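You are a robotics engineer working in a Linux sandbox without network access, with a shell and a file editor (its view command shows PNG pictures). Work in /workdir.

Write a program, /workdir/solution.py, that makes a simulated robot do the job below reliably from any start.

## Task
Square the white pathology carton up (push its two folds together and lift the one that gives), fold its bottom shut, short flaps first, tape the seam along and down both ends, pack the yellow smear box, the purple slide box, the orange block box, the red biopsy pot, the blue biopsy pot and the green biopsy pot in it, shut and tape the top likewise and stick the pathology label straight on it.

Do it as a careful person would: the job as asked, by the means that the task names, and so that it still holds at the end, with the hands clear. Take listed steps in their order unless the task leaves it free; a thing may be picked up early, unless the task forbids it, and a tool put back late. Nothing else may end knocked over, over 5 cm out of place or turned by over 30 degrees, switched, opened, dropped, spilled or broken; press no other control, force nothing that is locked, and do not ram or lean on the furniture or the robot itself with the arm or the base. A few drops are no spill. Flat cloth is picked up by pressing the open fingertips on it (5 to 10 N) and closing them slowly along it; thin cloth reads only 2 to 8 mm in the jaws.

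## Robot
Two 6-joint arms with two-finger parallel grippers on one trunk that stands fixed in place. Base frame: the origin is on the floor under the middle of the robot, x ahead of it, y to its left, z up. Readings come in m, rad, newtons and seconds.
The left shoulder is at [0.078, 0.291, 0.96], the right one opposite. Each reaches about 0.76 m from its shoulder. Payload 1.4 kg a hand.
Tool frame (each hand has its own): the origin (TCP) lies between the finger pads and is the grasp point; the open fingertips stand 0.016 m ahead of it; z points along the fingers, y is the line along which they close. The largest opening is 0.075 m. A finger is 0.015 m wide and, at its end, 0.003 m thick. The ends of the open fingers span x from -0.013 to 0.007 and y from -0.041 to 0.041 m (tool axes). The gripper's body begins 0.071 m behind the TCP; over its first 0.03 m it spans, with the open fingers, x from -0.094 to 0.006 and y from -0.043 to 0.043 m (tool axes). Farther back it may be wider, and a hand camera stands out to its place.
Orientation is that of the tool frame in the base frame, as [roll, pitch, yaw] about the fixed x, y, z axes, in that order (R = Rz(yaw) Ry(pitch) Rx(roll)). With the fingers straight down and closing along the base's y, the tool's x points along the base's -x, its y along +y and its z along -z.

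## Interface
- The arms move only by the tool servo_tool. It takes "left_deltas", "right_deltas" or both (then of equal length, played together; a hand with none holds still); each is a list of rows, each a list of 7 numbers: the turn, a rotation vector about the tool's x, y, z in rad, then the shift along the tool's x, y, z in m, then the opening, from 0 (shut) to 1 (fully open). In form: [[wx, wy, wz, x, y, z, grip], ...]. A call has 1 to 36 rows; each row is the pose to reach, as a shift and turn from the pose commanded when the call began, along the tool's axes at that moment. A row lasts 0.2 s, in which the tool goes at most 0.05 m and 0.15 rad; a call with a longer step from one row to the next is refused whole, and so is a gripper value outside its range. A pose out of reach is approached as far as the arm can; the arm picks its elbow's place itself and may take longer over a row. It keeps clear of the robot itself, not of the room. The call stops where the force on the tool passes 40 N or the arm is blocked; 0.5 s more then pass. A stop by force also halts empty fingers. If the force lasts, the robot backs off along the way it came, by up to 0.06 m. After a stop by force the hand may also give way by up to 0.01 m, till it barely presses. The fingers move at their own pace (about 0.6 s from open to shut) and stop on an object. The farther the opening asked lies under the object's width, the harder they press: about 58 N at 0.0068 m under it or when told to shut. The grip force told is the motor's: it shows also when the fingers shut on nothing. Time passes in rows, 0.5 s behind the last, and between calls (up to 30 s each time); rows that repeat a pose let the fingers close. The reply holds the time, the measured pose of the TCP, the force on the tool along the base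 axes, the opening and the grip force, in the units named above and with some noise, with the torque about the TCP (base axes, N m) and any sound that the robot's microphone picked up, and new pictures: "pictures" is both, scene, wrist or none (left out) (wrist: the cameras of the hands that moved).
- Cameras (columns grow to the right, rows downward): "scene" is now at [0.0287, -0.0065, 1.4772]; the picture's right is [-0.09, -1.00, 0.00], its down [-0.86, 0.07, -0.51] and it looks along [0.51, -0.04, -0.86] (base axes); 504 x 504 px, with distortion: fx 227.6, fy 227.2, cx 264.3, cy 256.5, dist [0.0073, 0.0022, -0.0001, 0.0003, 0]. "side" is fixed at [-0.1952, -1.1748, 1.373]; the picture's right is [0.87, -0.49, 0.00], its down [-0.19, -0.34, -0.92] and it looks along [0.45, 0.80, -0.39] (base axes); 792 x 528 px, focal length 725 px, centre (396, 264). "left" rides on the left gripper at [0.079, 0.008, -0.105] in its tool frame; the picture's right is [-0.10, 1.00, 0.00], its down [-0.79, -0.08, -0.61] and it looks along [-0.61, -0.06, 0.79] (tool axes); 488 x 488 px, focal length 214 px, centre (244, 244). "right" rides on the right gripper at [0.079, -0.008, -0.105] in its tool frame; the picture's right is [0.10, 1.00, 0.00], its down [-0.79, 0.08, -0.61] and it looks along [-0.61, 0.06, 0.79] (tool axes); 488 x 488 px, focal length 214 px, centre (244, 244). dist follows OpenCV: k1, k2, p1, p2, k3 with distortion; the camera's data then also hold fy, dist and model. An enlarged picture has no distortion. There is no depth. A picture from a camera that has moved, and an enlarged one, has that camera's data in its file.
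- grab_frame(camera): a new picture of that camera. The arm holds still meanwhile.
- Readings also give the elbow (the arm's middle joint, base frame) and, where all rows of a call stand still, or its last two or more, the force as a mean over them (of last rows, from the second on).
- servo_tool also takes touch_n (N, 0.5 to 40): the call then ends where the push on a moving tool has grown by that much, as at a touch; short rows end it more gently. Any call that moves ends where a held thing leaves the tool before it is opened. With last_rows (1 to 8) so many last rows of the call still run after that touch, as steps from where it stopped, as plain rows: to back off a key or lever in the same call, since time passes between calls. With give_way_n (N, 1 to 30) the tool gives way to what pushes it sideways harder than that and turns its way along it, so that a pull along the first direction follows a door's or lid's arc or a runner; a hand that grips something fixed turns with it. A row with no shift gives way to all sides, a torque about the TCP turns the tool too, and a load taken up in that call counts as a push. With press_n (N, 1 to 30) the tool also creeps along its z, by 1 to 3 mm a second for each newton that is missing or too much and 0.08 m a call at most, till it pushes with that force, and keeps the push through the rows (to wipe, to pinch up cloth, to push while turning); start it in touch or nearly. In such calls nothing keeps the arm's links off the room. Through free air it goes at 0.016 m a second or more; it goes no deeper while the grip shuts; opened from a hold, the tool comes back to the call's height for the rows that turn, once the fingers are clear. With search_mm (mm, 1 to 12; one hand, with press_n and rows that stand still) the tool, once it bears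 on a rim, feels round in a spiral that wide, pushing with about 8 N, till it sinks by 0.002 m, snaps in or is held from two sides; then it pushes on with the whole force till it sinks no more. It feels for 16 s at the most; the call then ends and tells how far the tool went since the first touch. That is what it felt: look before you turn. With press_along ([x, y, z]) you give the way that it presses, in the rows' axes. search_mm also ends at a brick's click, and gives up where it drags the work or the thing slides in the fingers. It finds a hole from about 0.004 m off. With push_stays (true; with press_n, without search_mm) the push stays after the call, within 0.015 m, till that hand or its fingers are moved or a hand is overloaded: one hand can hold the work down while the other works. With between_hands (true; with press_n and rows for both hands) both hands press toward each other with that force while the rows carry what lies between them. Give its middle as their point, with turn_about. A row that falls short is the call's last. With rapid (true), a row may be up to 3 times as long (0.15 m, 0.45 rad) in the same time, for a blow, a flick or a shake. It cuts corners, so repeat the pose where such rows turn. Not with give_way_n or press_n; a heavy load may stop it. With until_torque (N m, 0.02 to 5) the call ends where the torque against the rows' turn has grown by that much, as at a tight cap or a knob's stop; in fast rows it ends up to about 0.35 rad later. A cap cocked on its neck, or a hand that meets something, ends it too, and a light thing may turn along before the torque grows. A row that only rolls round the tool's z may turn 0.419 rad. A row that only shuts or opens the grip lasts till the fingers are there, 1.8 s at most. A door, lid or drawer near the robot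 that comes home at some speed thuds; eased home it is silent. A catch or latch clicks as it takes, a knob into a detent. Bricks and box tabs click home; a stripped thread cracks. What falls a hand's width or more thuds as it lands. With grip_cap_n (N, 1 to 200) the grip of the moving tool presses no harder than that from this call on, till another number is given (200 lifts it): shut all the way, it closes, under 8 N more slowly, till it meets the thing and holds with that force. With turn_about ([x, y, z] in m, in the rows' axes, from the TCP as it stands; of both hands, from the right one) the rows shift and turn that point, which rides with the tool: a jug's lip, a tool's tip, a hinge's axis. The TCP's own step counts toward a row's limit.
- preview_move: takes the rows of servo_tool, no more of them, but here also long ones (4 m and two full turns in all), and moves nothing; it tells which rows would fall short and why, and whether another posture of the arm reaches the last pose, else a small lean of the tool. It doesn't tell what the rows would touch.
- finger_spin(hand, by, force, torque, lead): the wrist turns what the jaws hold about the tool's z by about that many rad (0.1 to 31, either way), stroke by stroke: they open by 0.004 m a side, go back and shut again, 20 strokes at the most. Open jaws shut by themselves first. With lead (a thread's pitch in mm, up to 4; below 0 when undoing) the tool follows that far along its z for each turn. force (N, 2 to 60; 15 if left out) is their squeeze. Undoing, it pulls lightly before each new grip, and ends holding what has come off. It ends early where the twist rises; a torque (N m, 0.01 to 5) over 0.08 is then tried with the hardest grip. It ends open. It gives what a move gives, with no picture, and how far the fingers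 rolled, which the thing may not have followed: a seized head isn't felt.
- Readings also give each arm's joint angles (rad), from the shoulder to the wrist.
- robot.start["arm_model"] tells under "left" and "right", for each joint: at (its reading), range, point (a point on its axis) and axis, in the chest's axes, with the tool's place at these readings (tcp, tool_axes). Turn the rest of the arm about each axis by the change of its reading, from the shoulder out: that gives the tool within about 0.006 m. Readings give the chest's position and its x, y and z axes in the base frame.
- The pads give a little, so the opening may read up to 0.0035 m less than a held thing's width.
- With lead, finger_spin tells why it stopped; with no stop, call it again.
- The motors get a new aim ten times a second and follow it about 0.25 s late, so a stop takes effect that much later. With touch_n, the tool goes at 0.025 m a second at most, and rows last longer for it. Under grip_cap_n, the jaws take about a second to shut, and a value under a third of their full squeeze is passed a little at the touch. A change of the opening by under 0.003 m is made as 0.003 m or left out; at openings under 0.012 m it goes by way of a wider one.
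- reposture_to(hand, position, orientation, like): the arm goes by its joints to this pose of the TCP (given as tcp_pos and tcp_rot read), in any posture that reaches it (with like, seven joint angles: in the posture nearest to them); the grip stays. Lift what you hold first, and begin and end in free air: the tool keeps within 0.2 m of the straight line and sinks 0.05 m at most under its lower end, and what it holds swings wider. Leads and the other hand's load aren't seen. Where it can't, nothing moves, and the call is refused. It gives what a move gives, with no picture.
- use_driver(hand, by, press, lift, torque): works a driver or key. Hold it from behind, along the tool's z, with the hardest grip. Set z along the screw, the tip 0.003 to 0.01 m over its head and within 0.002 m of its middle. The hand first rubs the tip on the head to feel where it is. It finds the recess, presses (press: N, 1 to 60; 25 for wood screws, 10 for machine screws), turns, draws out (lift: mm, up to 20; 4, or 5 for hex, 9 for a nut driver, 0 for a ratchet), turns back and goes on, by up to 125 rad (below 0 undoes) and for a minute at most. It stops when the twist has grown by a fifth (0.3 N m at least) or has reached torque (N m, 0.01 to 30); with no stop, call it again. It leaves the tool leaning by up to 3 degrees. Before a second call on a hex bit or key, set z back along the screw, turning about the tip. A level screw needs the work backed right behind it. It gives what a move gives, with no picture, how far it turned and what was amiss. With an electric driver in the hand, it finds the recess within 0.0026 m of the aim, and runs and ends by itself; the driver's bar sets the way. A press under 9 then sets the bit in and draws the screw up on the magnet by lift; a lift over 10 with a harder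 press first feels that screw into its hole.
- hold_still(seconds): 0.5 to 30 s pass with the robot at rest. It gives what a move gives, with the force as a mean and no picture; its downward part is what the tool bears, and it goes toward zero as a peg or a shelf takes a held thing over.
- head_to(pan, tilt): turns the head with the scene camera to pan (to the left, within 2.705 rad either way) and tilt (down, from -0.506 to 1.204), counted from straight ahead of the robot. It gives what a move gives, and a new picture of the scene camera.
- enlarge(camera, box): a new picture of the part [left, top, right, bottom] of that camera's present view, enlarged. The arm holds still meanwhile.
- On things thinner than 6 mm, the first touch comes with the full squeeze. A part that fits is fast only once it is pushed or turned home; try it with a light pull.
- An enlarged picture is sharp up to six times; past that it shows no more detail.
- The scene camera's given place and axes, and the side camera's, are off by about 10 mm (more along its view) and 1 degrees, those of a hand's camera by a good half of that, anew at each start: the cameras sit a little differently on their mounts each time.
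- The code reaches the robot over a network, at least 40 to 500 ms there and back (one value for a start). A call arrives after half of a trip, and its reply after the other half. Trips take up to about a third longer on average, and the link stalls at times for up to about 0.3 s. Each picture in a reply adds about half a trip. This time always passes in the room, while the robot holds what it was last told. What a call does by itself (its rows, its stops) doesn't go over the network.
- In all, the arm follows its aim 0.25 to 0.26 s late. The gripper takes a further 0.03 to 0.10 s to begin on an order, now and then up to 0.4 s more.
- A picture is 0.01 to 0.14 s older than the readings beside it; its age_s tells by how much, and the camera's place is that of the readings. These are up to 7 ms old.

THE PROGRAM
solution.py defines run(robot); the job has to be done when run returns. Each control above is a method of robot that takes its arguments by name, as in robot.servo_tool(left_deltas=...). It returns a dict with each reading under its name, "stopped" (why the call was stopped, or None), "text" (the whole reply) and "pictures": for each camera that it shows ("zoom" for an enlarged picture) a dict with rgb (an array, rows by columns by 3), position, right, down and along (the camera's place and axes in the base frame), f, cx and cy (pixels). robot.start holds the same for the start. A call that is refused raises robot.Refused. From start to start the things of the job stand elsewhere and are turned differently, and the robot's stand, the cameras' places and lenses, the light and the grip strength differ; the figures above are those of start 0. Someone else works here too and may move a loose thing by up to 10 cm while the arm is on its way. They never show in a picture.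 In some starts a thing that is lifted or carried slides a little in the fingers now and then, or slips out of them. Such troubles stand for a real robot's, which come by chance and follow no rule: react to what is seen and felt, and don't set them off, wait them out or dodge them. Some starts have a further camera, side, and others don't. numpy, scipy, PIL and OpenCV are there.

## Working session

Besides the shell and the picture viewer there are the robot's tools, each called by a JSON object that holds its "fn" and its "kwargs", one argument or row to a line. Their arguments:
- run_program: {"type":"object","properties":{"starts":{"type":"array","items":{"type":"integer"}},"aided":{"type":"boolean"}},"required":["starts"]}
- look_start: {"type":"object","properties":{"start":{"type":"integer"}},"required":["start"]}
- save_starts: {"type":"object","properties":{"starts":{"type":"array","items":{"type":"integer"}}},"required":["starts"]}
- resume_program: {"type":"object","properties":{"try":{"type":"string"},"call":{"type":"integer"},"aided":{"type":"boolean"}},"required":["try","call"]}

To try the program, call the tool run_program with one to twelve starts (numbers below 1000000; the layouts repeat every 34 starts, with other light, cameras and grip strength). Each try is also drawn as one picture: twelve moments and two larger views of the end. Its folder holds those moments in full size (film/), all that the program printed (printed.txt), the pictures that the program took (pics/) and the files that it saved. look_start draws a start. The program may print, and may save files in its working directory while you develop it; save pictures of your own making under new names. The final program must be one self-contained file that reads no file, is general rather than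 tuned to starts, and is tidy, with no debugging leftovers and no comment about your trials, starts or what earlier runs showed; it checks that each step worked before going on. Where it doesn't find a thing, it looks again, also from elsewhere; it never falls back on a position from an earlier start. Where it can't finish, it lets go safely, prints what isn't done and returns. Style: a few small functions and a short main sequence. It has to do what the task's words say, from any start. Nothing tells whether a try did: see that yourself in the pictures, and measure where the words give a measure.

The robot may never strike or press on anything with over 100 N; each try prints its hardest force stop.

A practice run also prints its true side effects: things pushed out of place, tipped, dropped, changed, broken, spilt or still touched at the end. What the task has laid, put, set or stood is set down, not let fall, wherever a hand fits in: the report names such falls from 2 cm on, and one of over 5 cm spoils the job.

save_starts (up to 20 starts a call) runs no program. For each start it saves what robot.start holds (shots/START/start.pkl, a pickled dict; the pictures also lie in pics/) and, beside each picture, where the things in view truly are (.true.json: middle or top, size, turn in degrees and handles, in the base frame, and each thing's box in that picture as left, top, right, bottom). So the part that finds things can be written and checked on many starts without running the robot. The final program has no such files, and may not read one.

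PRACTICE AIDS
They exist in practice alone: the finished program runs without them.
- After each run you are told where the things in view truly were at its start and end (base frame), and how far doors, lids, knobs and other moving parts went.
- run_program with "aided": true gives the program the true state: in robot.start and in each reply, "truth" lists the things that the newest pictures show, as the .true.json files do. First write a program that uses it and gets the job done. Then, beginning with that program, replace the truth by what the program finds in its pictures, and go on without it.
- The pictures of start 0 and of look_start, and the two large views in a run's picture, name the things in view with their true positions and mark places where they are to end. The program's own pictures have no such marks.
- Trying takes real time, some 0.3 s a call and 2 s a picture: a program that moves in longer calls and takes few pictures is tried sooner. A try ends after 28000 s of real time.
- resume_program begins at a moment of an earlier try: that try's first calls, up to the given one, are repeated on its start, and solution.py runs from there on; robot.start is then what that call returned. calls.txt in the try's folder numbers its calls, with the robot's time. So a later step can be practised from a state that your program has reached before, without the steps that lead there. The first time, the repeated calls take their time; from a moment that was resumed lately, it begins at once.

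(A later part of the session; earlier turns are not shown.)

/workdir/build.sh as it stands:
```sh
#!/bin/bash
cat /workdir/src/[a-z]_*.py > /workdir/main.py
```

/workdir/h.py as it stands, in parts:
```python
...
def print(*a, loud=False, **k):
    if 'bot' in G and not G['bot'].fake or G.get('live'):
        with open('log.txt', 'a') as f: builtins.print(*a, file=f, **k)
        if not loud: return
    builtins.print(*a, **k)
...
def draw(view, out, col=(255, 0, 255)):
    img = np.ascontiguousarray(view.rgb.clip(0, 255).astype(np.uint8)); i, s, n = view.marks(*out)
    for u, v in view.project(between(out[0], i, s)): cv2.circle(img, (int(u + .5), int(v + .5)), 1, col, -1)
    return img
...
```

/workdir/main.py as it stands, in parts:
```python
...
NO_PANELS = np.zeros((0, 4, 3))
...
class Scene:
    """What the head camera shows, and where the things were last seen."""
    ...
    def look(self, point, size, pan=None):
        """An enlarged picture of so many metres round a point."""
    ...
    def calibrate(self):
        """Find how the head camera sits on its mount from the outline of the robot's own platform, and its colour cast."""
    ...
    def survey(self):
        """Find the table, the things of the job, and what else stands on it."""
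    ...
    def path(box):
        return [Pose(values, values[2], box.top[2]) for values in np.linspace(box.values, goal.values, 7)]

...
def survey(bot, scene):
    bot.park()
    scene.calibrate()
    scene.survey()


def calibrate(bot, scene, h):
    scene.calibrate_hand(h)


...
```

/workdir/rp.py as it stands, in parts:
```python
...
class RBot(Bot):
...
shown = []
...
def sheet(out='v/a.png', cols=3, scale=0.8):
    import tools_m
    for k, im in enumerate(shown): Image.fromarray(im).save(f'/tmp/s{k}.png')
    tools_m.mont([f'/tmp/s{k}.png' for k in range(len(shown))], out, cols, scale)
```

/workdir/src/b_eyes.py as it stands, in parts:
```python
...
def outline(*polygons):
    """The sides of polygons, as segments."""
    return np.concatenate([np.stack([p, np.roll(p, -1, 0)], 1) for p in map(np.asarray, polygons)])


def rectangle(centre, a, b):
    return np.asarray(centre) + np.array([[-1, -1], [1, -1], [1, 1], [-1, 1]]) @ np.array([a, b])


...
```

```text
truly, at the start (base frame, m): white pathology carton middle [0.448, 0.057, 0.742], turned -98.0 degrees; yellow smear box middle [0.36, 0.284, 0.755], turned -15.0 degrees; white pathology carton inside top [0.404, 0.064, 0.818], turned -98.0 degrees; purple slide box middle [0.41, 0.447, 0.759], turned -14.0 degrees; orange block box middle [0.385, 0.366, 0.761], turned -21.0 degrees; red biopsy pot middle [0.5, 0.419, 0.765], turned -17.0 degrees; blue biopsy pot middle [0.476, 0.338, 0.765], turned -17.0 degrees; green biopsy pot middle [0.451, 0.257, 0.765], turned -17.0 degrees; pathology label middle [0.495, -0.456, 0.815], turned -106.0 degrees; specimen tray middle [0.423, 0.354, 0.746], turned -17.0 degrees; white pathology carton back bottom flap middle [0.338, -0.078, 0.751], turned to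 0.0 degrees (shut 90.0, open 0.0); white pathology carton front bottom flap middle [0.36, 0.07, 0.742], turned to 0.0 degrees (shut 90.0, open 0.0); white pathology carton left bottom flap middle [0.369, 0.104, 0.748], turned to 0.0 degrees (shut 90.0, open 0.0); white pathology carton back wall middle [0.426, -0.091, 0.751], turned to 178.0 degrees (shut 90.0, open 0.0); white pathology carton left wall middle [0.453, 0.092, 0.748], turned to 2.0 degrees (shut 90.0, open 0.0); white pathology carton back top flap middle [0.514, -0.104, 0.751], turned to 0.0 degrees (shut 90.0, open 0.0)
truly, at the end (base frame, m): white pathology carton middle [0.433, 0.014, 0.792], turned 91.0 degrees; yellow smear box middle [0.475, 0.019, 0.756], turned 91.0 degrees; white pathology carton inside top [0.51, 0.015, 0.748], turned 91.0 degrees; purple slide box middle [0.545, 0.015, 0.762], turned 93.0 degrees; orange block box middle [0.478, 0.091, 0.764], turned 92.0 degrees; red biopsy pot middle [0.545, 0.086, 0.768], turned 131.0 degrees; blue biopsy pot middle [0.543, -0.05, 0.768], turned -14.0 degrees; green biopsy pot middle [0.477, -0.056, 0.768], turned -26.0 degrees; pathology label middle [0.477, 0.013, 0.845], turned 1.0 degrees; label feeder middle [0.52, -0.464, 0.777], turned -106.0 degrees; specimen tray middle [0.423, 0.354, 0.746], turned -17.0 degrees; red tape gun middle [0.475, -0.28, 0.769], turned 2.0 degrees
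truly, parts that move: white pathology carton back bottom flap turns from 90 (shut) to 0 (open) degrees: 0 at the start, -16.6 to 90.3 on the way, 90 at the end; white pathology carton front bottom flap turns from 90 (shut) to 0 (open) degrees: 0 at the start, -1.1 to 90.3 on the way, 90 at the end; white pathology carton left bottom flap turns from 90 (shut) to 0 (open) degrees: 0 at the start, 0 to 147 on the way, 89.7 at the end; white pathology carton back wall turns from 90 (shut) to 0 (open) degrees: 178 at the start, 45 to 178 on the way, 91.1 at the end; white pathology carton left wall turns from 90 (shut) to 0 (open) degrees: 2 at the start, 2 to 135 on the way, 88.9 at the end; white pathology carton back top flap turns from 90 (shut) to 0 (open) degrees: 0 at the start, -0.2 to 90.3 on the way, 90.2 at the end; white pathology carton front top flap turns from 90 (shut) to 0 (open) degrees: 0 at the start, -10.8 to 90.3 on the way, 90.2 at the end; white pathology carton left top flap turns from 90 (shut) to 0 (open) degrees: 0 at the start, -3.2 to 130 on the way, 89.9 at the end
tape has not worked: stopped in row 4 (right hand): the held thing left the tool; the commanded pose is now the measured one.
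Done.

start 1058: the program ran to its end; ended at 2487 s after 1085 calls; force stops 0; side effects: none; picture: runs/133_start1058/film.png
truly, at the start (base frame, m): yellow smear box middle [0.495, 0.235, 0.755], turned 82.0 degrees; white pathology carton inside top [0.326, 0.014, 0.818], turned -93.0 degrees; purple slide box middle [0.328, 0.265, 0.759], turned 83.0 degrees; orange block box middle [0.411, 0.25, 0.761], turned 76.0 degrees; red biopsy pot middle [0.345, 0.359, 0.765], turned 80.0 degrees; blue biopsy pot middle [0.428, 0.344, 0.765], turned 80.0 degrees; green biopsy pot middle [0.512, 0.328, 0.765], turned 80.0 degrees; pathology label middle [0.379, -0.579, 0.815], turned -61.0 degrees; white pathology carton front bottom flap middle [0.282, 0.017, 0.742], turned to 0.0 degrees (shut 90.0, open 0.0); white pathology carton left bottom flap middle [0.287, 0.051, 0.748], turned to 0.0 degrees (shut 90.0, open 0.0); white pathology carton back bottom flap middle [0.273, -0.133, 0.751], turned to 0.0 degrees (shut 90.0, open 0.0); white pathology carton left wall middle [0.372, 0.047, 0.748], turned to 2.0 degrees (shut 90.0, open 0.0); white pathology carton back wall middle [0.362, -0.138, 0.751], turned to 178.0 degrees (shut 90.0, open 0.0); white pathology carton right bottom flap middle [0.275, -0.168, 0.744], turned to -0.0 degrees (shut 90.0, open 0.0); white pathology carton right wall middle [0.36, -0.173, 0.744], turned to 2.0 degrees (shut 90.0, open 0.0); white pathology carton left top flap middle [0.457, 0.042, 0.748], turned to 0.0 degrees (shut 90.0, open 0.0)
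truly, at the end (base frame, m): white pathology carton middle [0.49, -0.133, 0.866], turned -22.0 degrees; yellow smear box middle [0.495, 0.235, 0.755], turned 82.0 degrees; white pathology carton inside top [0.518, -0.062, 0.911], turned -22.0 degrees; purple slide box middle [0.328, 0.265, 0.759], turned 83.0 degrees; orange block box middle [0.411, 0.25, 0.761], turned 76.0 degrees; red biopsy pot middle [0.345, 0.359, 0.765], turned 80.0 degrees; blue biopsy pot middle [0.428, 0.344, 0.765], turned 80.0 degrees; green biopsy pot middle [0.512, 0.328, 0.765], turned 80.0 degrees; pathology label middle [0.379, -0.579, 0.815], turned -61.0 degrees; label feeder middle [0.402, -0.566, 0.777], turned -61.0 degrees; specimen tray middle [0.418, 0.289, 0.746], turned 80.0 degrees; red tape gun middle [0.523, -0.342, 0.769], turned 58.0 degrees; pink patient top middle [0.657, -0.603, 0.784], its own corners (two of the hem, then the upper outer ends) [[0.666, -0.697, 0.744], [0.638, -0.593, 0.742], [0.786, -0.684, 0.752], [0.598, -0.672, 0.741]], the middle of its top edge [0.69, -0.493, 0.744], 12% lying open
truly, parts that move: white pathology carton front bottom flap turns from 90 (shut) to 0 (open) degrees: 0 at the start, -1.5 to 84.1 on the way, 46.6 at the end; white pathology carton left bottom flap turns from 90 (shut) to 0 (open) degrees: 0 at the start, 0 to 149.8 on the way, 88.8 at the end; white pathology carton back bottom flap turns from 90 (shut) to 0 (open) degrees: 0 at the start, -9.3 to 4.4 on the way, -0.4 at the end; white pathology carton left wall turns from 90 (shut) to 0 (open) degrees: 2 at the start, 2 to 135 on the way, 87.4 at the end; white pathology carton back wall turns from 90 (shut) to 0 (open) degrees: 178 at the start, 45 to 178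 on the way, 92.6 at the end; white pathology carton right bottom flap turns from 90 (shut) to 0 (open) degrees: -0 at the start, -0 to 145.3 on the way, 84.3 at the end; white pathology carton right wall turns from 90 (shut) to 0 (open) degrees: 2 at the start, 2 to 135 on the way, 87.5 at the end; white pathology carton left top flap turns from 90 (shut) to 0 (open) degrees: 0 at the start, -1.4 to 1.3 on the way, -1.2 at the end
survey has not worked: the label is not seen.
calibrate has not worked: the left arm cannot be calibrated.
calibrate has not worked: the left arm cannot be calibrated.
fold_long_flaps has not worked: the long flaps do not stay down.
fold_long_flaps has not worked: the long flaps do not stay down.
fold_long_flaps has not worked: the long flaps do not stay down.
fold_long_flaps has not worked: the long flaps do not stay down.
fold_long_flaps has not worked: the long flaps do not stay down.
fold_long_flaps has not worked: the long flaps do not stay down.
fold_long_flaps has not worked: the long flaps do not stay down.
fold_long_flaps has not worked: the long flaps do not stay down.
Stopped: the long flaps do not stay down. Not done: shutting and taping the bottom, packing, shutting and taping the top, labelling

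start 1059: the program ran to its end; ended at 2092 s after 1155 calls; force stops 0; side effects: none; picture: runs/133_start1059/film.png
truly, at the start (base frame, m): white pathology carton middle [0.45, 0.143, 0.742], turned -74.0 degrees; yellow smear box middle [0.521, 0.558, 0.755], turned 149.0 degrees; white pathology carton inside top [0.407, 0.131, 0.818], turned -74.0 degrees; purple slide box middle [0.428, 0.415, 0.759], turned 150.0 degrees; orange block box middle [0.475, 0.486, 0.761], turned 143.0 degrees; red biopsy pot middle [0.349, 0.467, 0.765], turned 147.0 degrees; blue biopsy pot middle [0.395, 0.538, 0.765], turned 147.0 degrees; green biopsy pot middle [0.441, 0.609, 0.765], turned 147.0 degrees; pathology label middle [0.454, -0.371, 0.815], turned -86.0 degrees; white pathology carton back bottom flap middle [0.405, -0.025, 0.751], turned to 0.0 degrees (shut 90.0, open 0.0); white pathology carton front bottom flap middle [0.364, 0.119, 0.742], turned to 0.0 degrees (shut 90.0, open 0.0); white pathology carton left bottom flap middle [0.358, 0.154, 0.748], turned to 0.0 degrees (shut 90.0, open 0.0); white pathology carton back wall middle [0.49, -0.001, 0.751], turned to 178.0 degrees (shut 90.0, open 0.0); white pathology carton left wall middle [0.44, 0.177, 0.748], turned to 2.0 degrees (shut 90.0, open 0.0); specimen tray middle [0.441, 0.508, 0.746], turned 147.0 degrees; red tape gun middle [0.497, -0.18, 0.769], turned 7.0 degrees
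truly, at the end (base frame, m): white pathology carton middle [0.426, 0.046, 0.792], turned 90.0 degrees; yellow smear box middle [0.473, 0.046, 0.758], turned -90.0 degrees; white pathology carton inside top [0.503, 0.046, 0.748], turned 90.0 degrees; purple slide box middle [0.534, 0.051, 0.76], turned -90.0 degrees; orange block box middle [0.471, 0.12, 0.764], turned -81.0 degrees; red biopsy pot middle [0.541, 0.117, 0.768], turned 165.0 degrees; blue biopsy pot middle [0.536, -0.023, 0.768], turned -11.0 degrees; green biopsy pot middle [0.47, -0.025, 0.768], turned -20.0 degrees; pathology label middle [0.468, 0.041, 0.846], turned 0.0 degrees; specimen tray middle [0.441, 0.508, 0.746], turned 147.0 degrees; label feeder middle [0.48, -0.37, 0.777], turned -86.0 degrees
truly, parts that move: white pathology carton back bottom flap turns from 90 (shut) to 0 (open) degrees: 0 at the start, -15.9 to 90.3 on the way, 90 at the end; white pathology carton front bottom flap turns from 90 (shut) to 0 (open) degrees: 0 at the start, -0.6 to 90.3 on the way, 90 at the end; white pathology carton left bottom flap turns from 90 (shut) to 0 (open) degrees: 0 at the start, 0 to 149.2 on the way, 89.7 at the end; white pathology carton back wall turns from 90 (shut) to 0 (open) degrees: 178 at the start, 45 to 178 on the way, 90.4 at the end; white pathology carton left wall turns from 90 (shut) to 0 (open) degrees: 2 at the start, 2 to 135 on the way, 89.6 at the end; white pathology carton left top flap turns from 90 (shut) to 0 (open) degrees: 0 at the start, -2.2 to 130 on the way, 89.9 at the end; white pathology carton front top flap turns from 90 (shut) to 0 (open) degrees: 0 at the start, -10.3 to 90.3 on the way, 90.2 at the end; white pathology carton back top flap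 turns from 90 (shut) to 0 (open) degrees: 0 at the start, -0.3 to 90.3 on the way, 90.2 at the end
Done.
```

```bash
cd /workdir && cmp solution.py runs/133_start1058/solution.py && cp solution.py safe_133.py && rm -rf old_src23 && cp -r src old_src23 && sed -n 160,345p src/b_scene.py
```

```text
    """Pixels of the carton's colour."""
    return (rgb.min(-1) > 0.84 * rgb.max(-1)) & (rgb[..., 0] > 0.94 * rgb[..., 1]) & (rgb.max(-1) > 95)


class Scene:
    """What the head camera shows, and where the things were last seen."""
    CELL = 0.004
    GRID = np.stack(np.meshgrid(np.arange(0.1, 1.0, CELL), np.arange(-0.85, 0.85, CELL), [0], indexing='ij'), -1)[:, :, 0]

    def __init__(self, bot):
        self.bot = bot
        self.mounts, self.gains = ({camera: np.full(size, value) for camera in ('scene', *HANDS)} for size, value in ((6, 0.0), (3, 1.0)))
        self.box = self.gun = self.label = self.rest = self.hold = self.slant = None
        self.items, self.gape, self.pried, self.taped, self.deep = {}, 0, False, False, UPTURNED - TABLE
        self.sizes = {name: size for name, (_, size) in ITEMS.items()}

    def view(self, picture, camera='scene', carrier=BASE):
        blind = [np.column_stack(arm.body(arm.q)) + [0, 0, 0, 0.004 if h == camera else 0.01] for h, arm in self.bot.arm.items()]
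        for spheres in blind:
            spheres[-6:, 3] = 0.035
        return View(dict(picture, rgb=picture['rgb'] * self.gains[camera]), self.mounts[camera], np.vstack(blind), carrier)

    def hand_view(self, h):
        arm = self.bot.arm[h]
        view = self.view(self.bot.call('grab_frame', camera=h)['pictures'][h], h, arm.reading)
        view.place(self.mounts[h], (arm.pos, arm.rot))
        return view

    def look(self, point, size, pan=None):
        """An enlarged picture of so many metres round a point."""
        way = np.asarray(point) - [0, 0, 1.48]
        tilt = min(1.2, np.arctan2(-way[2], np.hypot(*way[:2]) - 0.03))
        whole = self.view(self.bot.call('head_to', pan=float(np.radians(bearing(way)) if pan is None else pan), tilt=float(tilt))['pictures']['scene'])
        half = min(size / 2 / whole.pixel_size(point), len(whole.rgb) / 2 - 1)
        middle = np.clip(whole.project(np.array(point)), half, len(whole.rgb) - half)
        box = np.r_[middle - half, middle + half].astype(int).tolist()
        return self.view(self.bot.call('enlarge', camera='scene', box=box)['pictures']['zoom'])

    def plan(self, view, z):
        """The picture as seen from above, for things of this height."""
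        return view.sample(view.rgb, view.project(self.GRID + z * Z), cv2.BORDER_CONSTANT)

    def cells(self, points):
        return np.round((points[..., :2] - self.GRID[0, 0, :2]) / self.CELL).astype(np.int32)

    def lookup(self, chart, points):
        return chart[tuple(np.moveaxis(np.clip(self.cells(points), 0, np.array(chart.shape) - 1), -1, 0))]

    def depth(self, mask):
        """How deep each cell lies in the mask."""
        inner, outer = (cv2.distanceTransform(m.astype(np.uint8), cv2.DIST_L2, 5) for m in (mask > 0, mask == 0))
        return self.CELL * (inner - outer)

    def room(self, points, firm, avoid):
        """How far the points keep from what stands on the table and from the blocks to avoid; the firm ones also from its edge."""
        gaps = [self.lookup(self.free, points), self.lookup(self.inside, points) + np.where(firm, 0.035, 1), *(distance(points, block) for block in avoid)]
        return np.min(gaps, axis=(0, -1))

    def lack(self, places, points, avoid=()):
        """For places (x, y, angle) of a thing that covers these points of the table, how much room is wanting."""
        avoid = [*avoid, *(self.bot.things[name] for name in GUN if name in self.bot.things)]
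        firm = (np.abs(points[:, 1]) < 0.5 * points[:, 1].max()) | (np.abs(points[:, 0]) < 0.04)
        return (0.035 - self.room(poses_spread(places, points + (TABLE + 0.025) * Z), firm, avoid)).clip(0)

    def spot(self, wanted, points=STANDING, swing=0, weight=8, avoid=()):
        """The pose next to the wanted one that has room for a thing."""
        line = np.arange(-0.15, 0.151, 0.01)
        offsets = grid(line, line, np.arange(-swing, swing + 1, 5))
        cost = 12 * ((offsets * [1.3, 1, 0.0025]) ** 2).sum(1) + weight * self.lack(wanted.values + offsets, points, avoid)
        values = wanted.values + offsets[cost.argmin()]
        return Pose(values, values[2], wanted.top[2])

    def calibrate(self):
        """Find how the head camera sits on its mount from the outline of the robot's own platform, and its colour cast."""
        views = [self.look([0.1, y, 0.85], 0.9, pan) for y, pan in ((0.25, 1.3), (-0.25, -1.3), (0, 0))]

        def platform(mount):
            for view in views:
                view.place(mount)
            return outline(rectangle((0.0426, 0, 0.854), (0.1216, 0, 0), (0, 0.4354, 0))), NO_PANELS

        self.mounts['scene'], seen, found = fit(platform, np.zeros(6), [0.02] * 3 + [0.03] * 3, views, (24, 16, 10, 6, 3, 3))
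        if found.sum() < 0.5 * seen.sum():
            raise Trouble('the head camera cannot be calibrated')
        middle = self.plan(views[-1], TABLE)[70:150, 100:320]
        self.gains['scene'] = np.array([137, 168, 157]) / np.median(middle[hued(middle, 145, 45, 0.09)], 0)

    def lookouts(self, h, point, count):
        """Tool poses of all kinds from which a hand's camera sees a point."""
        arm, chance, postures = self.bot.arm[h], np.random.default_rng(0), []
        for yaw, pitch, tilt, far in chance.uniform((-110, -15, -55, 0.24), (110, 75, 55, 0.36), (500, 4)):
            R = lean(*yawed(yaw).T[:2], pitch, tilt)
            eye = point - far * R @ [-0.5, 0, 0.86]
            q = arm.chain.solve(eye - R @ [0.079, 0, -0.105], R) if eye[2] > TABLE + 0.15 else None
            if q is not None and arm.chain.slack(q) > 0.1 and self.bot.clearance(h, q, 1) > 0.04:
                postures.append(q)
        chosen = postures[:1]
        while len(chosen) < min(count, len(postures)):
            chosen.append(max(postures, key=lambda q: np.linalg.norm((chosen - q) * [2, 2, 2, 1.4, 1.4, 1], axis=1).min()))
        return [arm.chain.pose(q) for q in sorted(chosen, key=lambda q: q[5])]

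    def look_round(self, h, point, count):
        """A hand's pictures of a point from many sides, each with the arm's posture."""
        arm, shots = self.bot.arm[h], []
        for p, R in self.lookouts(h, point, count):
            with contextlib.suppress(NoWay):
                self.bot.travel(h, p + R @ arm.tip, R, 1)
                self.bot.go(h, rest=0)
                shots.append((self.hand_view(h), arm.q))
        return shots

    def calibrate_hand(self, h):
        """Find the offsets of an arm's joints and base from its camera's pictures of the flat carton and of its own fingers."""
        arm, flat, shots = self.bot.arm[h], self.box, self.look_round(h, self.box.top, 14)
        self.bot.park()
        bare, values = copy.copy(shots[0][0]), np.zeros(12)
        bare.blind = beads()

        def fingers(shift):
            bare.place(np.r_[shift, values[9:]])
            return finger_wire()

        def carton(values):
            for view, q in shots:
                p, R = arm.told.pose(q + values[:6])
                view.place(np.r_[shift, values[9:]], (p + values[6:9], R))
            return flat_wire(np.r_[flat.values, 0])

        for _ in range(2):
            shift = fit(fingers, np.zeros(3), [0.005] * 3, [bare], (16, 10, 6, 4, 3))[0]
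            values, seen, found = fit(carton, np.zeros(12), [0.012] * 3 + [0.04] * 3 + [0.01, 0.01, 0.004] + [0.008] * 3,
                                      [view for view, _ in shots], (24, 24, 16, 10, 6, 4, 3))
        dev('hand', h, shots, shift, values, found.sum() / seen.sum())
        if self.find_flat().off(flat) > 0.006 or found.sum() < 0.45 * seen.sum():
            raise Trouble(f'the {h} arm cannot be calibrated')
        arm.correct(values[:6], values[6:9])
        self.mounts[h] = np.r_[shift, values[9:]]
        white = np.median([view.sample(view.rgb, view.project(flat.spread(patch(0.06, 0.1)))) for view, _ in shots], (0, 1))
        self.gains[h] = self.gains[h] * white.mean() / white

    def patches(self, mask, size):
        """The middles of the patches on the table that fill a square of this size best."""
        fill = cv2.blur((mask & self.table).astype(np.float32), (round(size / self.CELL) | 1,) * 2)
        fill = cv2.GaussianBlur(fill, (0, 0), 1.5)
        for _ in range(3):
            middle = self.GRID.reshape(-1, 3)[fill.argmax()]
            if fill.max() > 0.15:
                yield middle[:2]
            fill[np.linalg.norm(self.GRID - middle, axis=-1) < size + 0.03] = 0

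    def close_up(self, view, wire, pose):
        """A thing's pose as an arm has it, from a picture of its own camera; None if it is not there."""
        def raised(values):
            return [part + values[3] * Z for part in wire(values[:3])]

        fits = [fit(raised, view.search(raised, np.r_[pose.values, up], 0.016, 3), [0.008, 0.008, 3, 0.008], [view], (9, 6, 4, 3)) for up in (-0.008, 0, 0.008)]
        values, seen, found = max(fits, key=lambda result: 2 * result[2].sum() - result[1].sum())
        dev('fit', 'close', view, raised, values, seen, found)
        if found.sum() > 0.72 * (seen.sum() + 4) and abs(values[3]) < 0.022:
            return Pose(values, values[2], pose.top[2] + values[3])

    def locate(self, name, wire, size, last, hints, least, check=lambda view, values, share: (share, values), spread=()):
        """Fit a wire model where the thing was last, then there again with the hands aside, then at the hints from wide pictures.
        check may amend a fit and the share of its edges that were found; a fit far from the guess needs a greater share."""
        def guesses():
            if last is not None:
                yield [last]
                self.bot.park()
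                yield [last]
            for pan in (0, -0.5, 0.5):
                view = self.look([0.45, 0, TABLE], 1.6, pan)
                yield [view.search(wire, *hint) for hint in hints(view)]

        def fits(guess):
            view = self.look(wire(guess)[0].mean((0, 1)), size)
            for span, swing, doubt in ((0.028, 9, 0), (0.09, 24, 0.12)):
                values, seen, found = fit(wire, view.search(wire, guess, span, swing), [0.01, 0.01, 4, *spread], [view], (7, 4, 3))
                dev("fit", name, view, wire, values, seen, found)
                share, values = check(view, values, found.sum() / (seen.sum() + 4))
                yield share - doubt, values
                if share > 0.78:
                    break

        for group in guesses():
            share, values = max((result for guess in group for result in fits(guess)), key=lambda result: result[0], default=(0, None))
            if share > least:
```

View /workdir/runs/133_start1058/film.png

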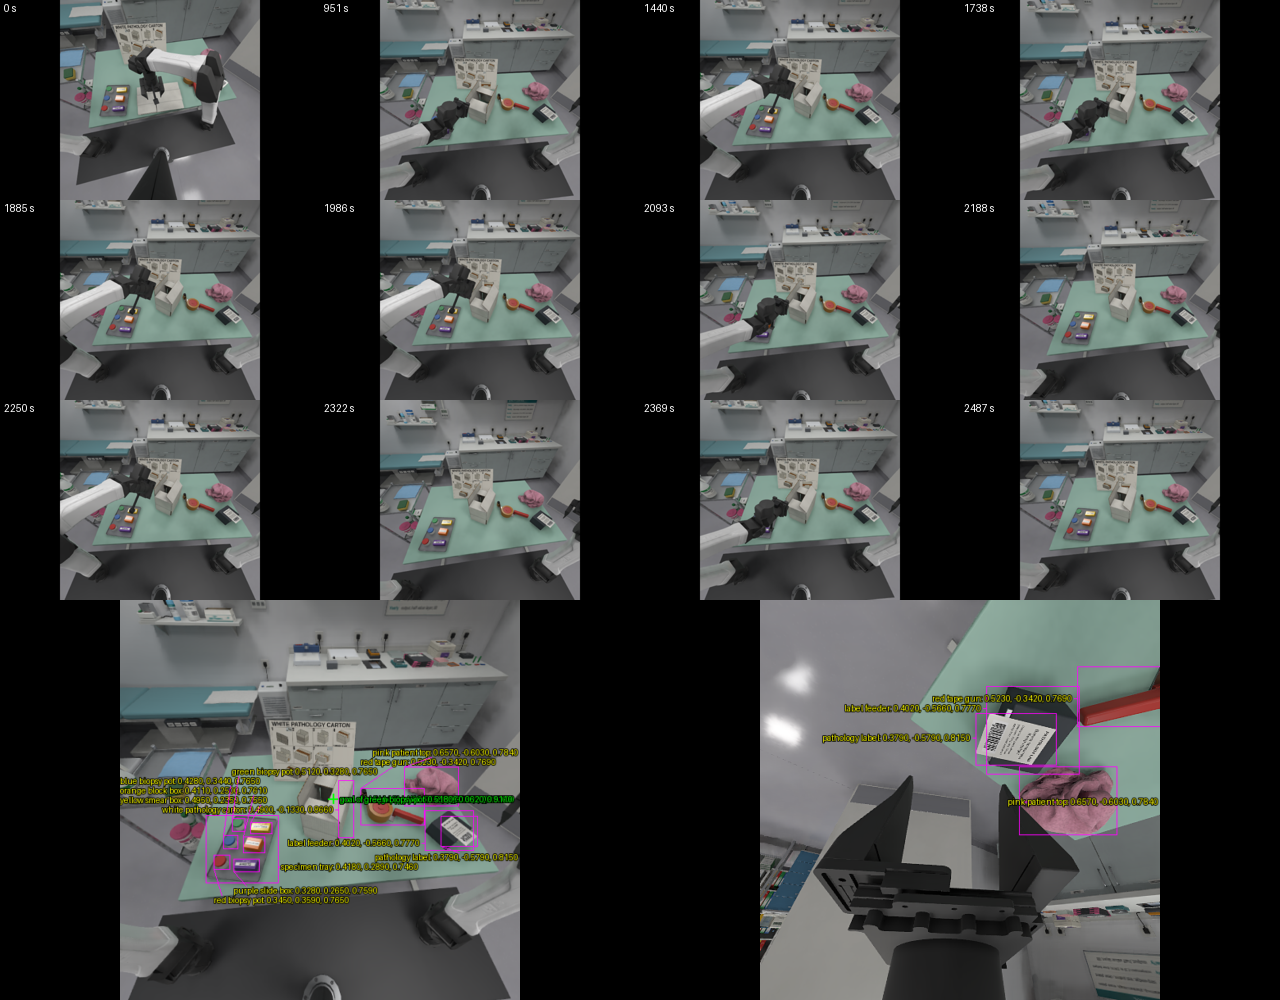

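```bash
cd /workdir && ./build.sh && cat > t40.py <<'E'
import rp, sys
from rp import *
run=sys.argv[1]
rp.bot = bot = RBot(run); scene = Scene(bot)
print([os.path.basename(f)[:-4] for f in bot.files[:14]])
def show(k):
    bot.k=k
    views = [scene.look([0.1, y, 0.85], 0.9, pan) for y, pan in ((0.25, 1.3), (-0.25, -1.3), (0, 0))]
    w=outline(rectangle((0.0426, 0, 0.854), (0.1216, 0, 0), (0, 0.4354, 0))), NO_PANELS
    return [draw(v,w) for v in views]
scene.calibrate(); builtins.print('mount',scene.mounts['scene'], scene.gains['scene'])
ims=show(0)
try: scene.survey()
except Trouble as e: builtins.print(e)
k=bot.k; scene.calibrate(); builtins.print('mount',k,scene.mounts['scene'], scene.gains['scene']); ims+=show(k)
rp.shown[:]=ims
sheet('/tmp/m.png',3,1)
E
python t40.py runs/133_start1058 2>&1 | cut -c1-160; cat src/b_eyes.py | sed -n 60,152p
```

```text
['000_scene', '000_left', '000_right', '000_side', '004_scene', '005_zoom', '006_scene', '007_zoom', '008_scene', '009_zoom', '010_scene', '011_zoom', '012_scen
mount [ 0.056  0.048  0.021  0.044 -0.061  0.04 ] [0.901 0.924 0.934]
fit 15 flat carton 0.81/131 [362 -49 -5 0]
fit 17 flat carton 0.52/132 [370 164 -10 0]
fit 17 flat carton 0.52/132 [372 164 -10 0]
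fit 21 tape gun 0.50/138 [358 -345 -6]
fit 21 tape gun 0.80/138 [371 -360 -5]
fit 25 label 0.29/126 [374 -550 21]
fit 25 label 0.67/123 [399 -570 25]
fit 29 label 0.67/127 [399 -569 25]
fit 29 label 0.69/127 [399 -569 25]
fit 33 label 0.22/129 [406 -271 -70]
fit 33 label 0.30/123 [467 -316 -35]
the label is not seen
mount 33 [ 0.055  0.046  0.022  0.04  -0.059  0.039] [1.001 1.002 1.001]
        for corner, a, _, b in panels:
            basis = np.linalg.inv(np.column_stack([a - corner, b - corner, unit(np.cross(a - corner, b - corner))]))
            start, step = basis @ (self.eye - corner), rays @ basis.T
            t = -start[2] / step[:, 2]
            hit = start[:2] + t[:, None] * step[:, :2]
            seen &= ~((t > 0) & (t < 1 - 0.004 / far[:, 0]) & ((hit > -0.01) & (hit < 1.01)).all(1))
        return seen

    def marks(self, segments, panels):
        """Visible places on the segments: their segment, how far along it they lie, and the normal in the picture."""
        ends = self.project(segments)
        runs = ends[:, 1] - ends[:, 0]
        lengths = np.linalg.norm(runs, axis=1) + 1e-9
        counts = np.ceil(lengths.clip(0, 900) / 9).astype(int)
        index = np.repeat(np.arange(len(segments)), counts)
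        share = np.concatenate([(np.arange(n) + 0.5) / n for n in counts])[:, None]
        seen = self.shows(between(segments, index, share), panels)
        return index[seen], share[seen], (runs / lengths[:, None])[index[seen]] @ np.array([[0, 1], [-1, 0]])

    def edges(self, pixels, normals, reach):
        """For each place, how many pixels along its normal the best edge lies, and how strong that is."""
        steps = np.arange(-reach - 2, reach + 3)
        across = pixels[:, None] + steps[:, None] * normals[:, None]
        profile = np.mean([self.sample(self.tone, across + k * normals[:, None, ::-1] * [1, -1]) for k in (-2, 0, 2)], 0)
        slope = np.linalg.norm(profile[:, 2:] - profile[:, :-2], axis=-1)
        before, here, after = slope[:, :-2], slope[:, 1:-1], slope[:, 2:]
        best = ((here >= before) * (here >= after) * np.sqrt(here) * np.exp(-(steps[2:-2] / reach) ** 2)).argmax(1)
        before, here, after = (a[np.arange(len(best)), best] for a in (before, here, after))
        peak = (here >= before) & (here >= after)
        return best - reach + peak * 0.5 * (after - before) / (np.abs(2 * here - before - after) + 1e-6), here * peak

    def support(self, segments, panels):
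        """How many places on a wire model lie on clear edges, less a share of those that do not; places that coincide count once."""
        index, share, normals = self.marks(segments, panels)
        if not len(index):
            return 0
        pixels = self.project(between(segments, index, share))
        apart = pixels[:, None] - pixels
        crowd = ((np.abs((apart * normals).sum(-1)) < 3) * np.clip(1 - np.linalg.norm(apart, axis=-1) / 9, 0, 1)).sum(1)
        return (np.clip(self.edges(pixels, normals, 2)[1] / 0.15, 0, 2) - 0.6) @ (1 / crowd)

    def search(self, shape, guess, span, swing):
        """The place (x, y, angle, ...) within span and swing of the guess where most of a wire model lies on edges."""
        step = max(0.004, span / 24)
        blur = step / max(self.pixel_size(np.r_[guess[:2], 0.8]), 2e-4)
        dx, dy = (cv2.Sobel(self.tone, -1, *order) / 4 for order in ((1, 0), (0, 1)))
        maps = [np.clip(np.linalg.norm(dx * cosd(a) + dy * sind(a), axis=-1) / 0.08 - 0.4, 0, 1) *
                (np.linalg.norm(dx * cosd(a) + dy * sind(a), axis=-1) > 1.8 * np.linalg.norm(dx * sind(a) - dy * cosd(a), axis=-1))
                for a in range(0, 180, 15)]
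        maps = np.array([cv2.GaussianBlur(cv2.dilate(cv2.medianBlur(m.astype(np.float32), 3), np.ones((1 + int(blur),) * 2)), (0, 0), blur / 2) for m in maps])
        maps[:, [0, -1]] = maps[:, :, [0, -1]] = 0
        line = np.arange(-span, span + step / 2, step)
        shifts = np.stack(np.meshgrid(line, line, [0]), -1).reshape(-1, 1, 3)
        found = []
        for angle in guess[2] + np.arange(-swing, swing + 1, 3):
            values = np.r_[guess[:2], angle, guess[3:]]
            segments, panels = shape(values)
            index, share, normals = self.marks(segments, panels)
            pixels = np.clip(self.project(between(segments, index, share) + shifts).round().astype(int), 0, np.array(maps.shape[:0:-1]) - 1)
            scores = maps[np.round(bearing(normals.T) / 15).astype(int) % 12, pixels[..., 1], pixels[..., 0]].sum(1) / (len(index) + 20)
            values[:2] += shifts[scores.argmax(), 0, :2]
            found.append((scores.max(), values))
        return max(found, key=lambda pair: pair[0])[1]


def between(segments, index, share):
    return segments[index, 0] * (1 - share) + segments[index, 1] * share


def fit(shape, guess, spread, views, reaches=(10, 6, 4, 3)):
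    """Draw a wire model onto the edges in the views. Gives its values, and for each segment its places seen and those found."""
    values, spread = np.array(guess, float), np.array(spread, float)
    for reach in reaches:
        segments, panels = shape(values)
        marks = [(view, *view.marks(segments, panels)) for view in views]
        marks = [mark for mark in marks if len(mark[1])]
        if not marks:
            return values, np.zeros(len(segments)), np.zeros(len(segments))
        wanted, strength = np.hstack([view.edges(view.project(between(segments, i, s)), n, reach) for view, i, s, n in marks])

        def across(x):
            segments = shape(x)[0]
            return np.concatenate([(view.project(between(segments, i, s)) * n).sum(1) for view, i, s, n in marks])

        slopes = np.column_stack([across(values + 0.01 * d) - across(values - 0.01 * d) for d in np.diag(spread)]) / 0.02
        trust, step = np.clip(strength / 0.06 - 0.5, 0, 1), np.zeros(len(values))
        for scale in np.geomspace(reach, reach / 4, 6):
            weighted = slopes.T * trust / (1 + ((wanted - slopes @ step) / scale) ** 2) ** 2 / 4
            step = np.linalg.solve(weighted @ slopes + np.eye(len(step)), weighted @ wanted + (guess - values) / spread)
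        values = values + step * spread
    index = np.concatenate([mark[1] for mark in marks])
    found = (trust > 0.2) & (np.abs(wanted - slopes @ step) < 2)
    return values, np.bincount(index, minlength=len(segments)), np.bincount(index, found, len(segments))
```

View /tmp/m.png

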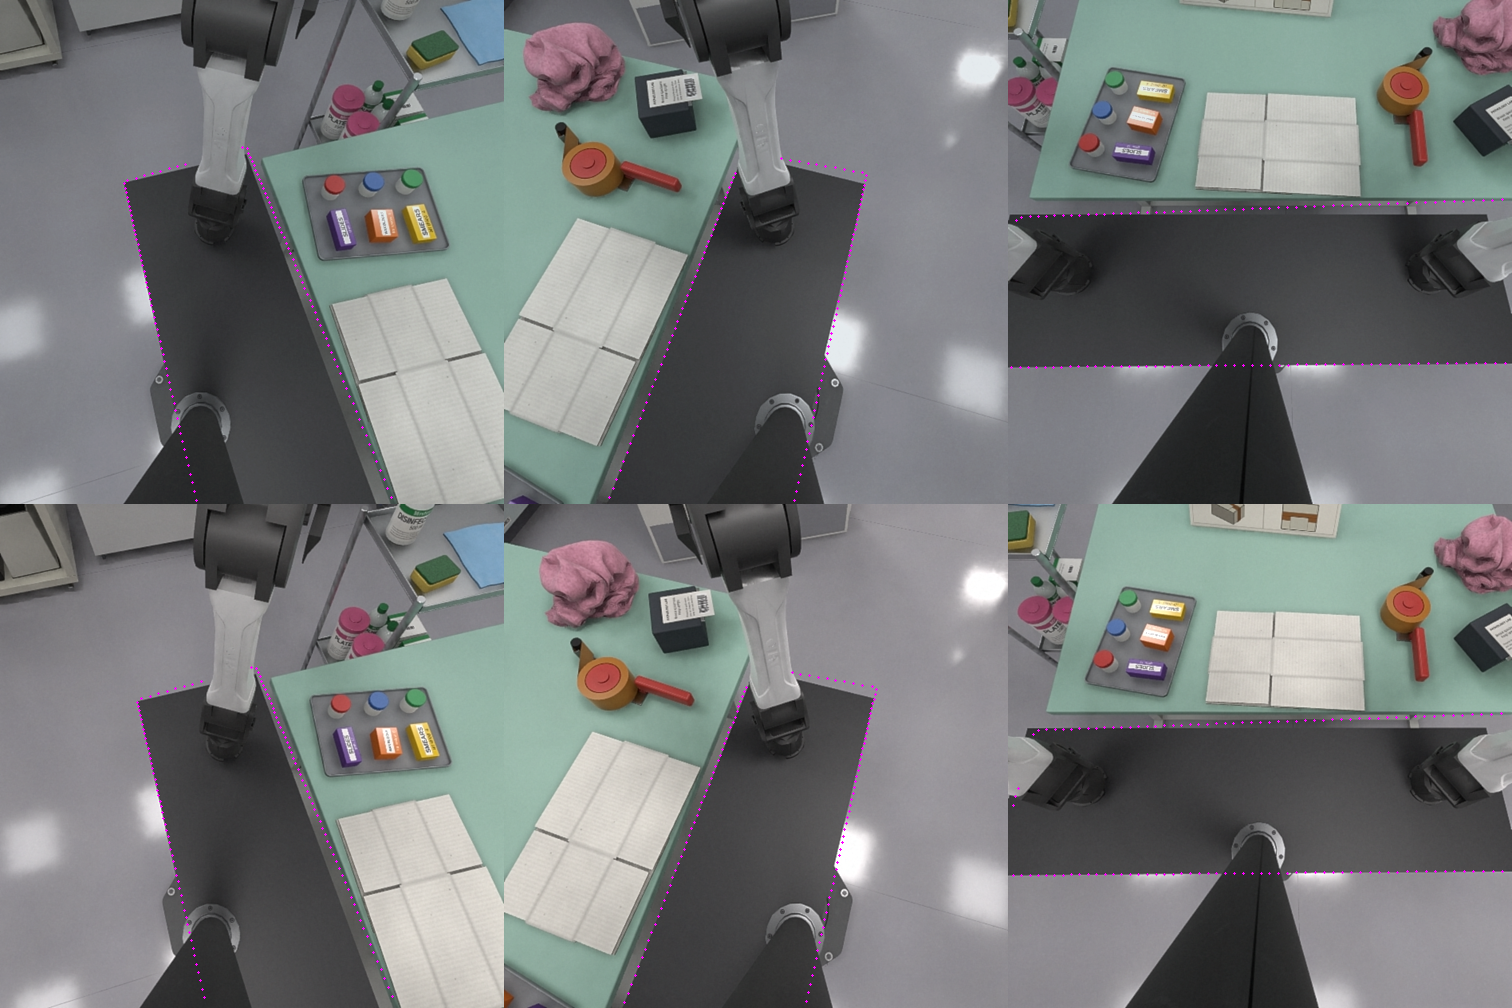

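```bash
cd /workdir && sed -n 195,300p src/b_scene.py && cat t40.py && grep -n "def fit" -A60 src/b_eyes.py | head -130
```

```text
        box = np.r_[middle - half, middle + half].astype(int).tolist()
        return self.view(self.bot.call('enlarge', camera='scene', box=box)['pictures']['zoom'])

    def plan(self, view, z):
        """The picture as seen from above, for things of this height."""
        return view.sample(view.rgb, view.project(self.GRID + z * Z), cv2.BORDER_CONSTANT)

    def cells(self, points):
        return np.round((points[..., :2] - self.GRID[0, 0, :2]) / self.CELL).astype(np.int32)

    def lookup(self, chart, points):
        return chart[tuple(np.moveaxis(np.clip(self.cells(points), 0, np.array(chart.shape) - 1), -1, 0))]

    def depth(self, mask):
        """How deep each cell lies in the mask."""
        inner, outer = (cv2.distanceTransform(m.astype(np.uint8), cv2.DIST_L2, 5) for m in (mask > 0, mask == 0))
        return self.CELL * (inner - outer)

    def room(self, points, firm, avoid):
        """How far the points keep from what stands on the table and from the blocks to avoid; the firm ones also from its edge."""
        gaps = [self.lookup(self.free, points), self.lookup(self.inside, points) + np.where(firm, 0.035, 1), *(distance(points, block) for block in avoid)]
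        return np.min(gaps, axis=(0, -1))

    def lack(self, places, points, avoid=()):
        """For places (x, y, angle) of a thing that covers these points of the table, how much room is wanting."""
        avoid = [*avoid, *(self.bot.things[name] for name in GUN if name in self.bot.things)]
        firm = (np.abs(points[:, 1]) < 0.5 * points[:, 1].max()) | (np.abs(points[:, 0]) < 0.04)
        return (0.035 - self.room(poses_spread(places, points + (TABLE + 0.025) * Z), firm, avoid)).clip(0)

    def spot(self, wanted, points=STANDING, swing=0, weight=8, avoid=()):
        """The pose next to the wanted one that has room for a thing."""
        line = np.arange(-0.15, 0.151, 0.01)
        offsets = grid(line, line, np.arange(-swing, swing + 1, 5))
        cost = 12 * ((offsets * [1.3, 1, 0.0025]) ** 2).sum(1) + weight * self.lack(wanted.values + offsets, points, avoid)
        values = wanted.values + offsets[cost.argmin()]
        return Pose(values, values[2], wanted.top[2])

    def calibrate(self):
        """Find how the head camera sits on its mount from the outline of the robot's own platform, and its colour cast."""
        views = [self.look([0.1, y, 0.85], 0.9, pan) for y, pan in ((0.25, 1.3), (-0.25, -1.3), (0, 0))]

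        def platform(mount):
            for view in views:
                view.place(mount)
            return outline(rectangle((0.0426, 0, 0.854), (0.1216, 0, 0), (0, 0.4354, 0))), NO_PANELS

        self.mounts['scene'], seen, found = fit(platform, np.zeros(6), [0.02] * 3 + [0.03] * 3, views, (24, 16, 10, 6, 3, 3))
        if found.sum() < 0.5 * seen.sum():
            raise Trouble('the head camera cannot be calibrated')
        middle = self.plan(views[-1], TABLE)[70:150, 100:320]
        self.gains['scene'] = np.array([137, 168, 157]) / np.median(middle[hued(middle, 145, 45, 0.09)], 0)

    def lookouts(self, h, point, count):
        """Tool poses of all kinds from which a hand's camera sees a point."""
        arm, chance, postures = self.bot.arm[h], np.random.default_rng(0), []
        for yaw, pitch, tilt, far in chance.uniform((-110, -15, -55, 0.24), (110, 75, 55, 0.36), (500, 4)):
            R = lean(*yawed(yaw).T[:2], pitch, tilt)
            eye = point - far * R @ [-0.5, 0, 0.86]
            q = arm.chain.solve(eye - R @ [0.079, 0, -0.105], R) if eye[2] > TABLE + 0.15 else None
            if q is not None and arm.chain.slack(q) > 0.1 and self.bot.clearance(h, q, 1) > 0.04:
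                postures.append(q)
        chosen = postures[:1]
        while len(chosen) < min(count, len(postures)):
            chosen.append(max(postures, key=lambda q: np.linalg.norm((chosen - q) * [2, 2, 2, 1.4, 1.4, 1], axis=1).min()))
        return [arm.chain.pose(q) for q in sorted(chosen, key=lambda q: q[5])]

    def look_round(self, h, point, count):
        """A hand's pictures of a point from many sides, each with the arm's posture."""
        arm, shots = self.bot.arm[h], []
        for p, R in self.lookouts(h, point, count):
            with contextlib.suppress(NoWay):
                self.bot.travel(h, p + R @ arm.tip, R, 1)
                self.bot.go(h, rest=0)
                shots.append((self.hand_view(h), arm.q))
        return shots

    def calibrate_hand(self, h):
        """Find the offsets of an arm's joints and base from its camera's pictures of the flat carton and of its own fingers."""
        arm, flat, shots = self.bot.arm[h], self.box, self.look_round(h, self.box.top, 14)
        self.bot.park()
        bare, values = copy.copy(shots[0][0]), np.zeros(12)
        bare.blind = beads()

        def fingers(shift):
            bare.place(np.r_[shift, values[9:]])
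            return finger_wire()

        def carton(values):
            for view, q in shots:
                p, R = arm.told.pose(q + values[:6])
                view.place(np.r_[shift, values[9:]], (p + values[6:9], R))
            return flat_wire(np.r_[flat.values, 0])

        for _ in range(2):
            shift = fit(fingers, np.zeros(3), [0.005] * 3, [bare], (16, 10, 6, 4, 3))[0]
            values, seen, found = fit(carton, np.zeros(12), [0.012] * 3 + [0.04] * 3 + [0.01, 0.01, 0.004] + [0.008] * 3,
                                      [view for view, _ in shots], (24, 24, 16, 10, 6, 4, 3))
        dev('hand', h, shots, shift, values, found.sum() / seen.sum())
        if self.find_flat().off(flat) > 0.006 or found.sum() < 0.45 * seen.sum():
            raise Trouble(f'the {h} arm cannot be calibrated')
        arm.correct(values[:6], values[6:9])
        self.mounts[h] = np.r_[shift, values[9:]]
        white = np.median([view.sample(view.rgb, view.project(flat.spread(patch(0.06, 0.1)))) for view, _ in shots], (0, 1))
        self.gains[h] = self.gains[h] * white.mean() / white

    def patches(self, mask, size):
import rp, sys
from rp import *
run=sys.argv[1]
rp.bot = bot = RBot(run); scene = Scene(bot)
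print([os.path.basename(f)[:-4] for f in bot.files[:14]])
def show(k):
    bot.k=k
    views = [scene.look([0.1, y, 0.85], 0.9, pan) for y, pan in ((0.25, 1.3), (-0.25, -1.3), (0, 0))]
    w=outline(rectangle((0.0426, 0, 0.854), (0.1216, 0, 0), (0, 0.4354, 0))), NO_PANELS
    return [draw(v,w) for v in views]
scene.calibrate(); builtins.print('mount',scene.mounts['scene'], scene.gains['scene'])
ims=show(0)
try: scene.survey()
except Trouble as e: builtins.print(e)
k=bot.k; scene.calibrate(); builtins.print('mount',k,scene.mounts['scene'], scene.gains['scene']); ims+=show(k)
rp.shown[:]=ims
sheet('/tmp/m.png',3,1)
129:def fit(shape, guess, spread, views, reaches=(10, 6, 4, 3)):
130-    """Draw a wire model onto the edges in the views. Gives its values, and for each segment its places seen and those found."""
131-    values, spread = np.array(guess, float), np.array(spread, float)
132-    for reach in reaches:
133-        segments, panels = shape(values)
134-        marks = [(view, *view.marks(segments, panels)) for view in views]
135-        marks = [mark for mark in marks if len(mark[1])]
136-        if not marks:
137-            return values, np.zeros(len(segments)), np.zeros(len(segments))
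138-        wanted, strength = np.hstack([view.edges(view.project(between(segments, i, s)), n, reach) for view, i, s, n in marks])
139-
140-        def across(x):
141-            segments = shape(x)[0]
142-            return np.concatenate([(view.project(between(segments, i, s)) * n).sum(1) for view, i, s, n in marks])
143-
144-        slopes = np.column_stack([across(values + 0.01 * d) - across(values - 0.01 * d) for d in np.diag(spread)]) / 0.02
145-        trust, step = np.clip(strength / 0.06 - 0.5, 0, 1), np.zeros(len(values))
146-        for scale in np.geomspace(reach, reach / 4, 6):
147-            weighted = slopes.T * trust / (1 + ((wanted - slopes @ step) / scale) ** 2) ** 2 / 4
148-            step = np.linalg.solve(weighted @ slopes + np.eye(len(step)), weighted @ wanted + (guess - values) / spread)
149-        values = values + step * spread
150-    index = np.concatenate([mark[1] for mark in marks])
151-    found = (trust > 0.2) & (np.abs(wanted - slopes @ step) < 2)
152-    return values, np.bincount(index, minlength=len(segments)), np.bincount(index, found, len(segments))
```

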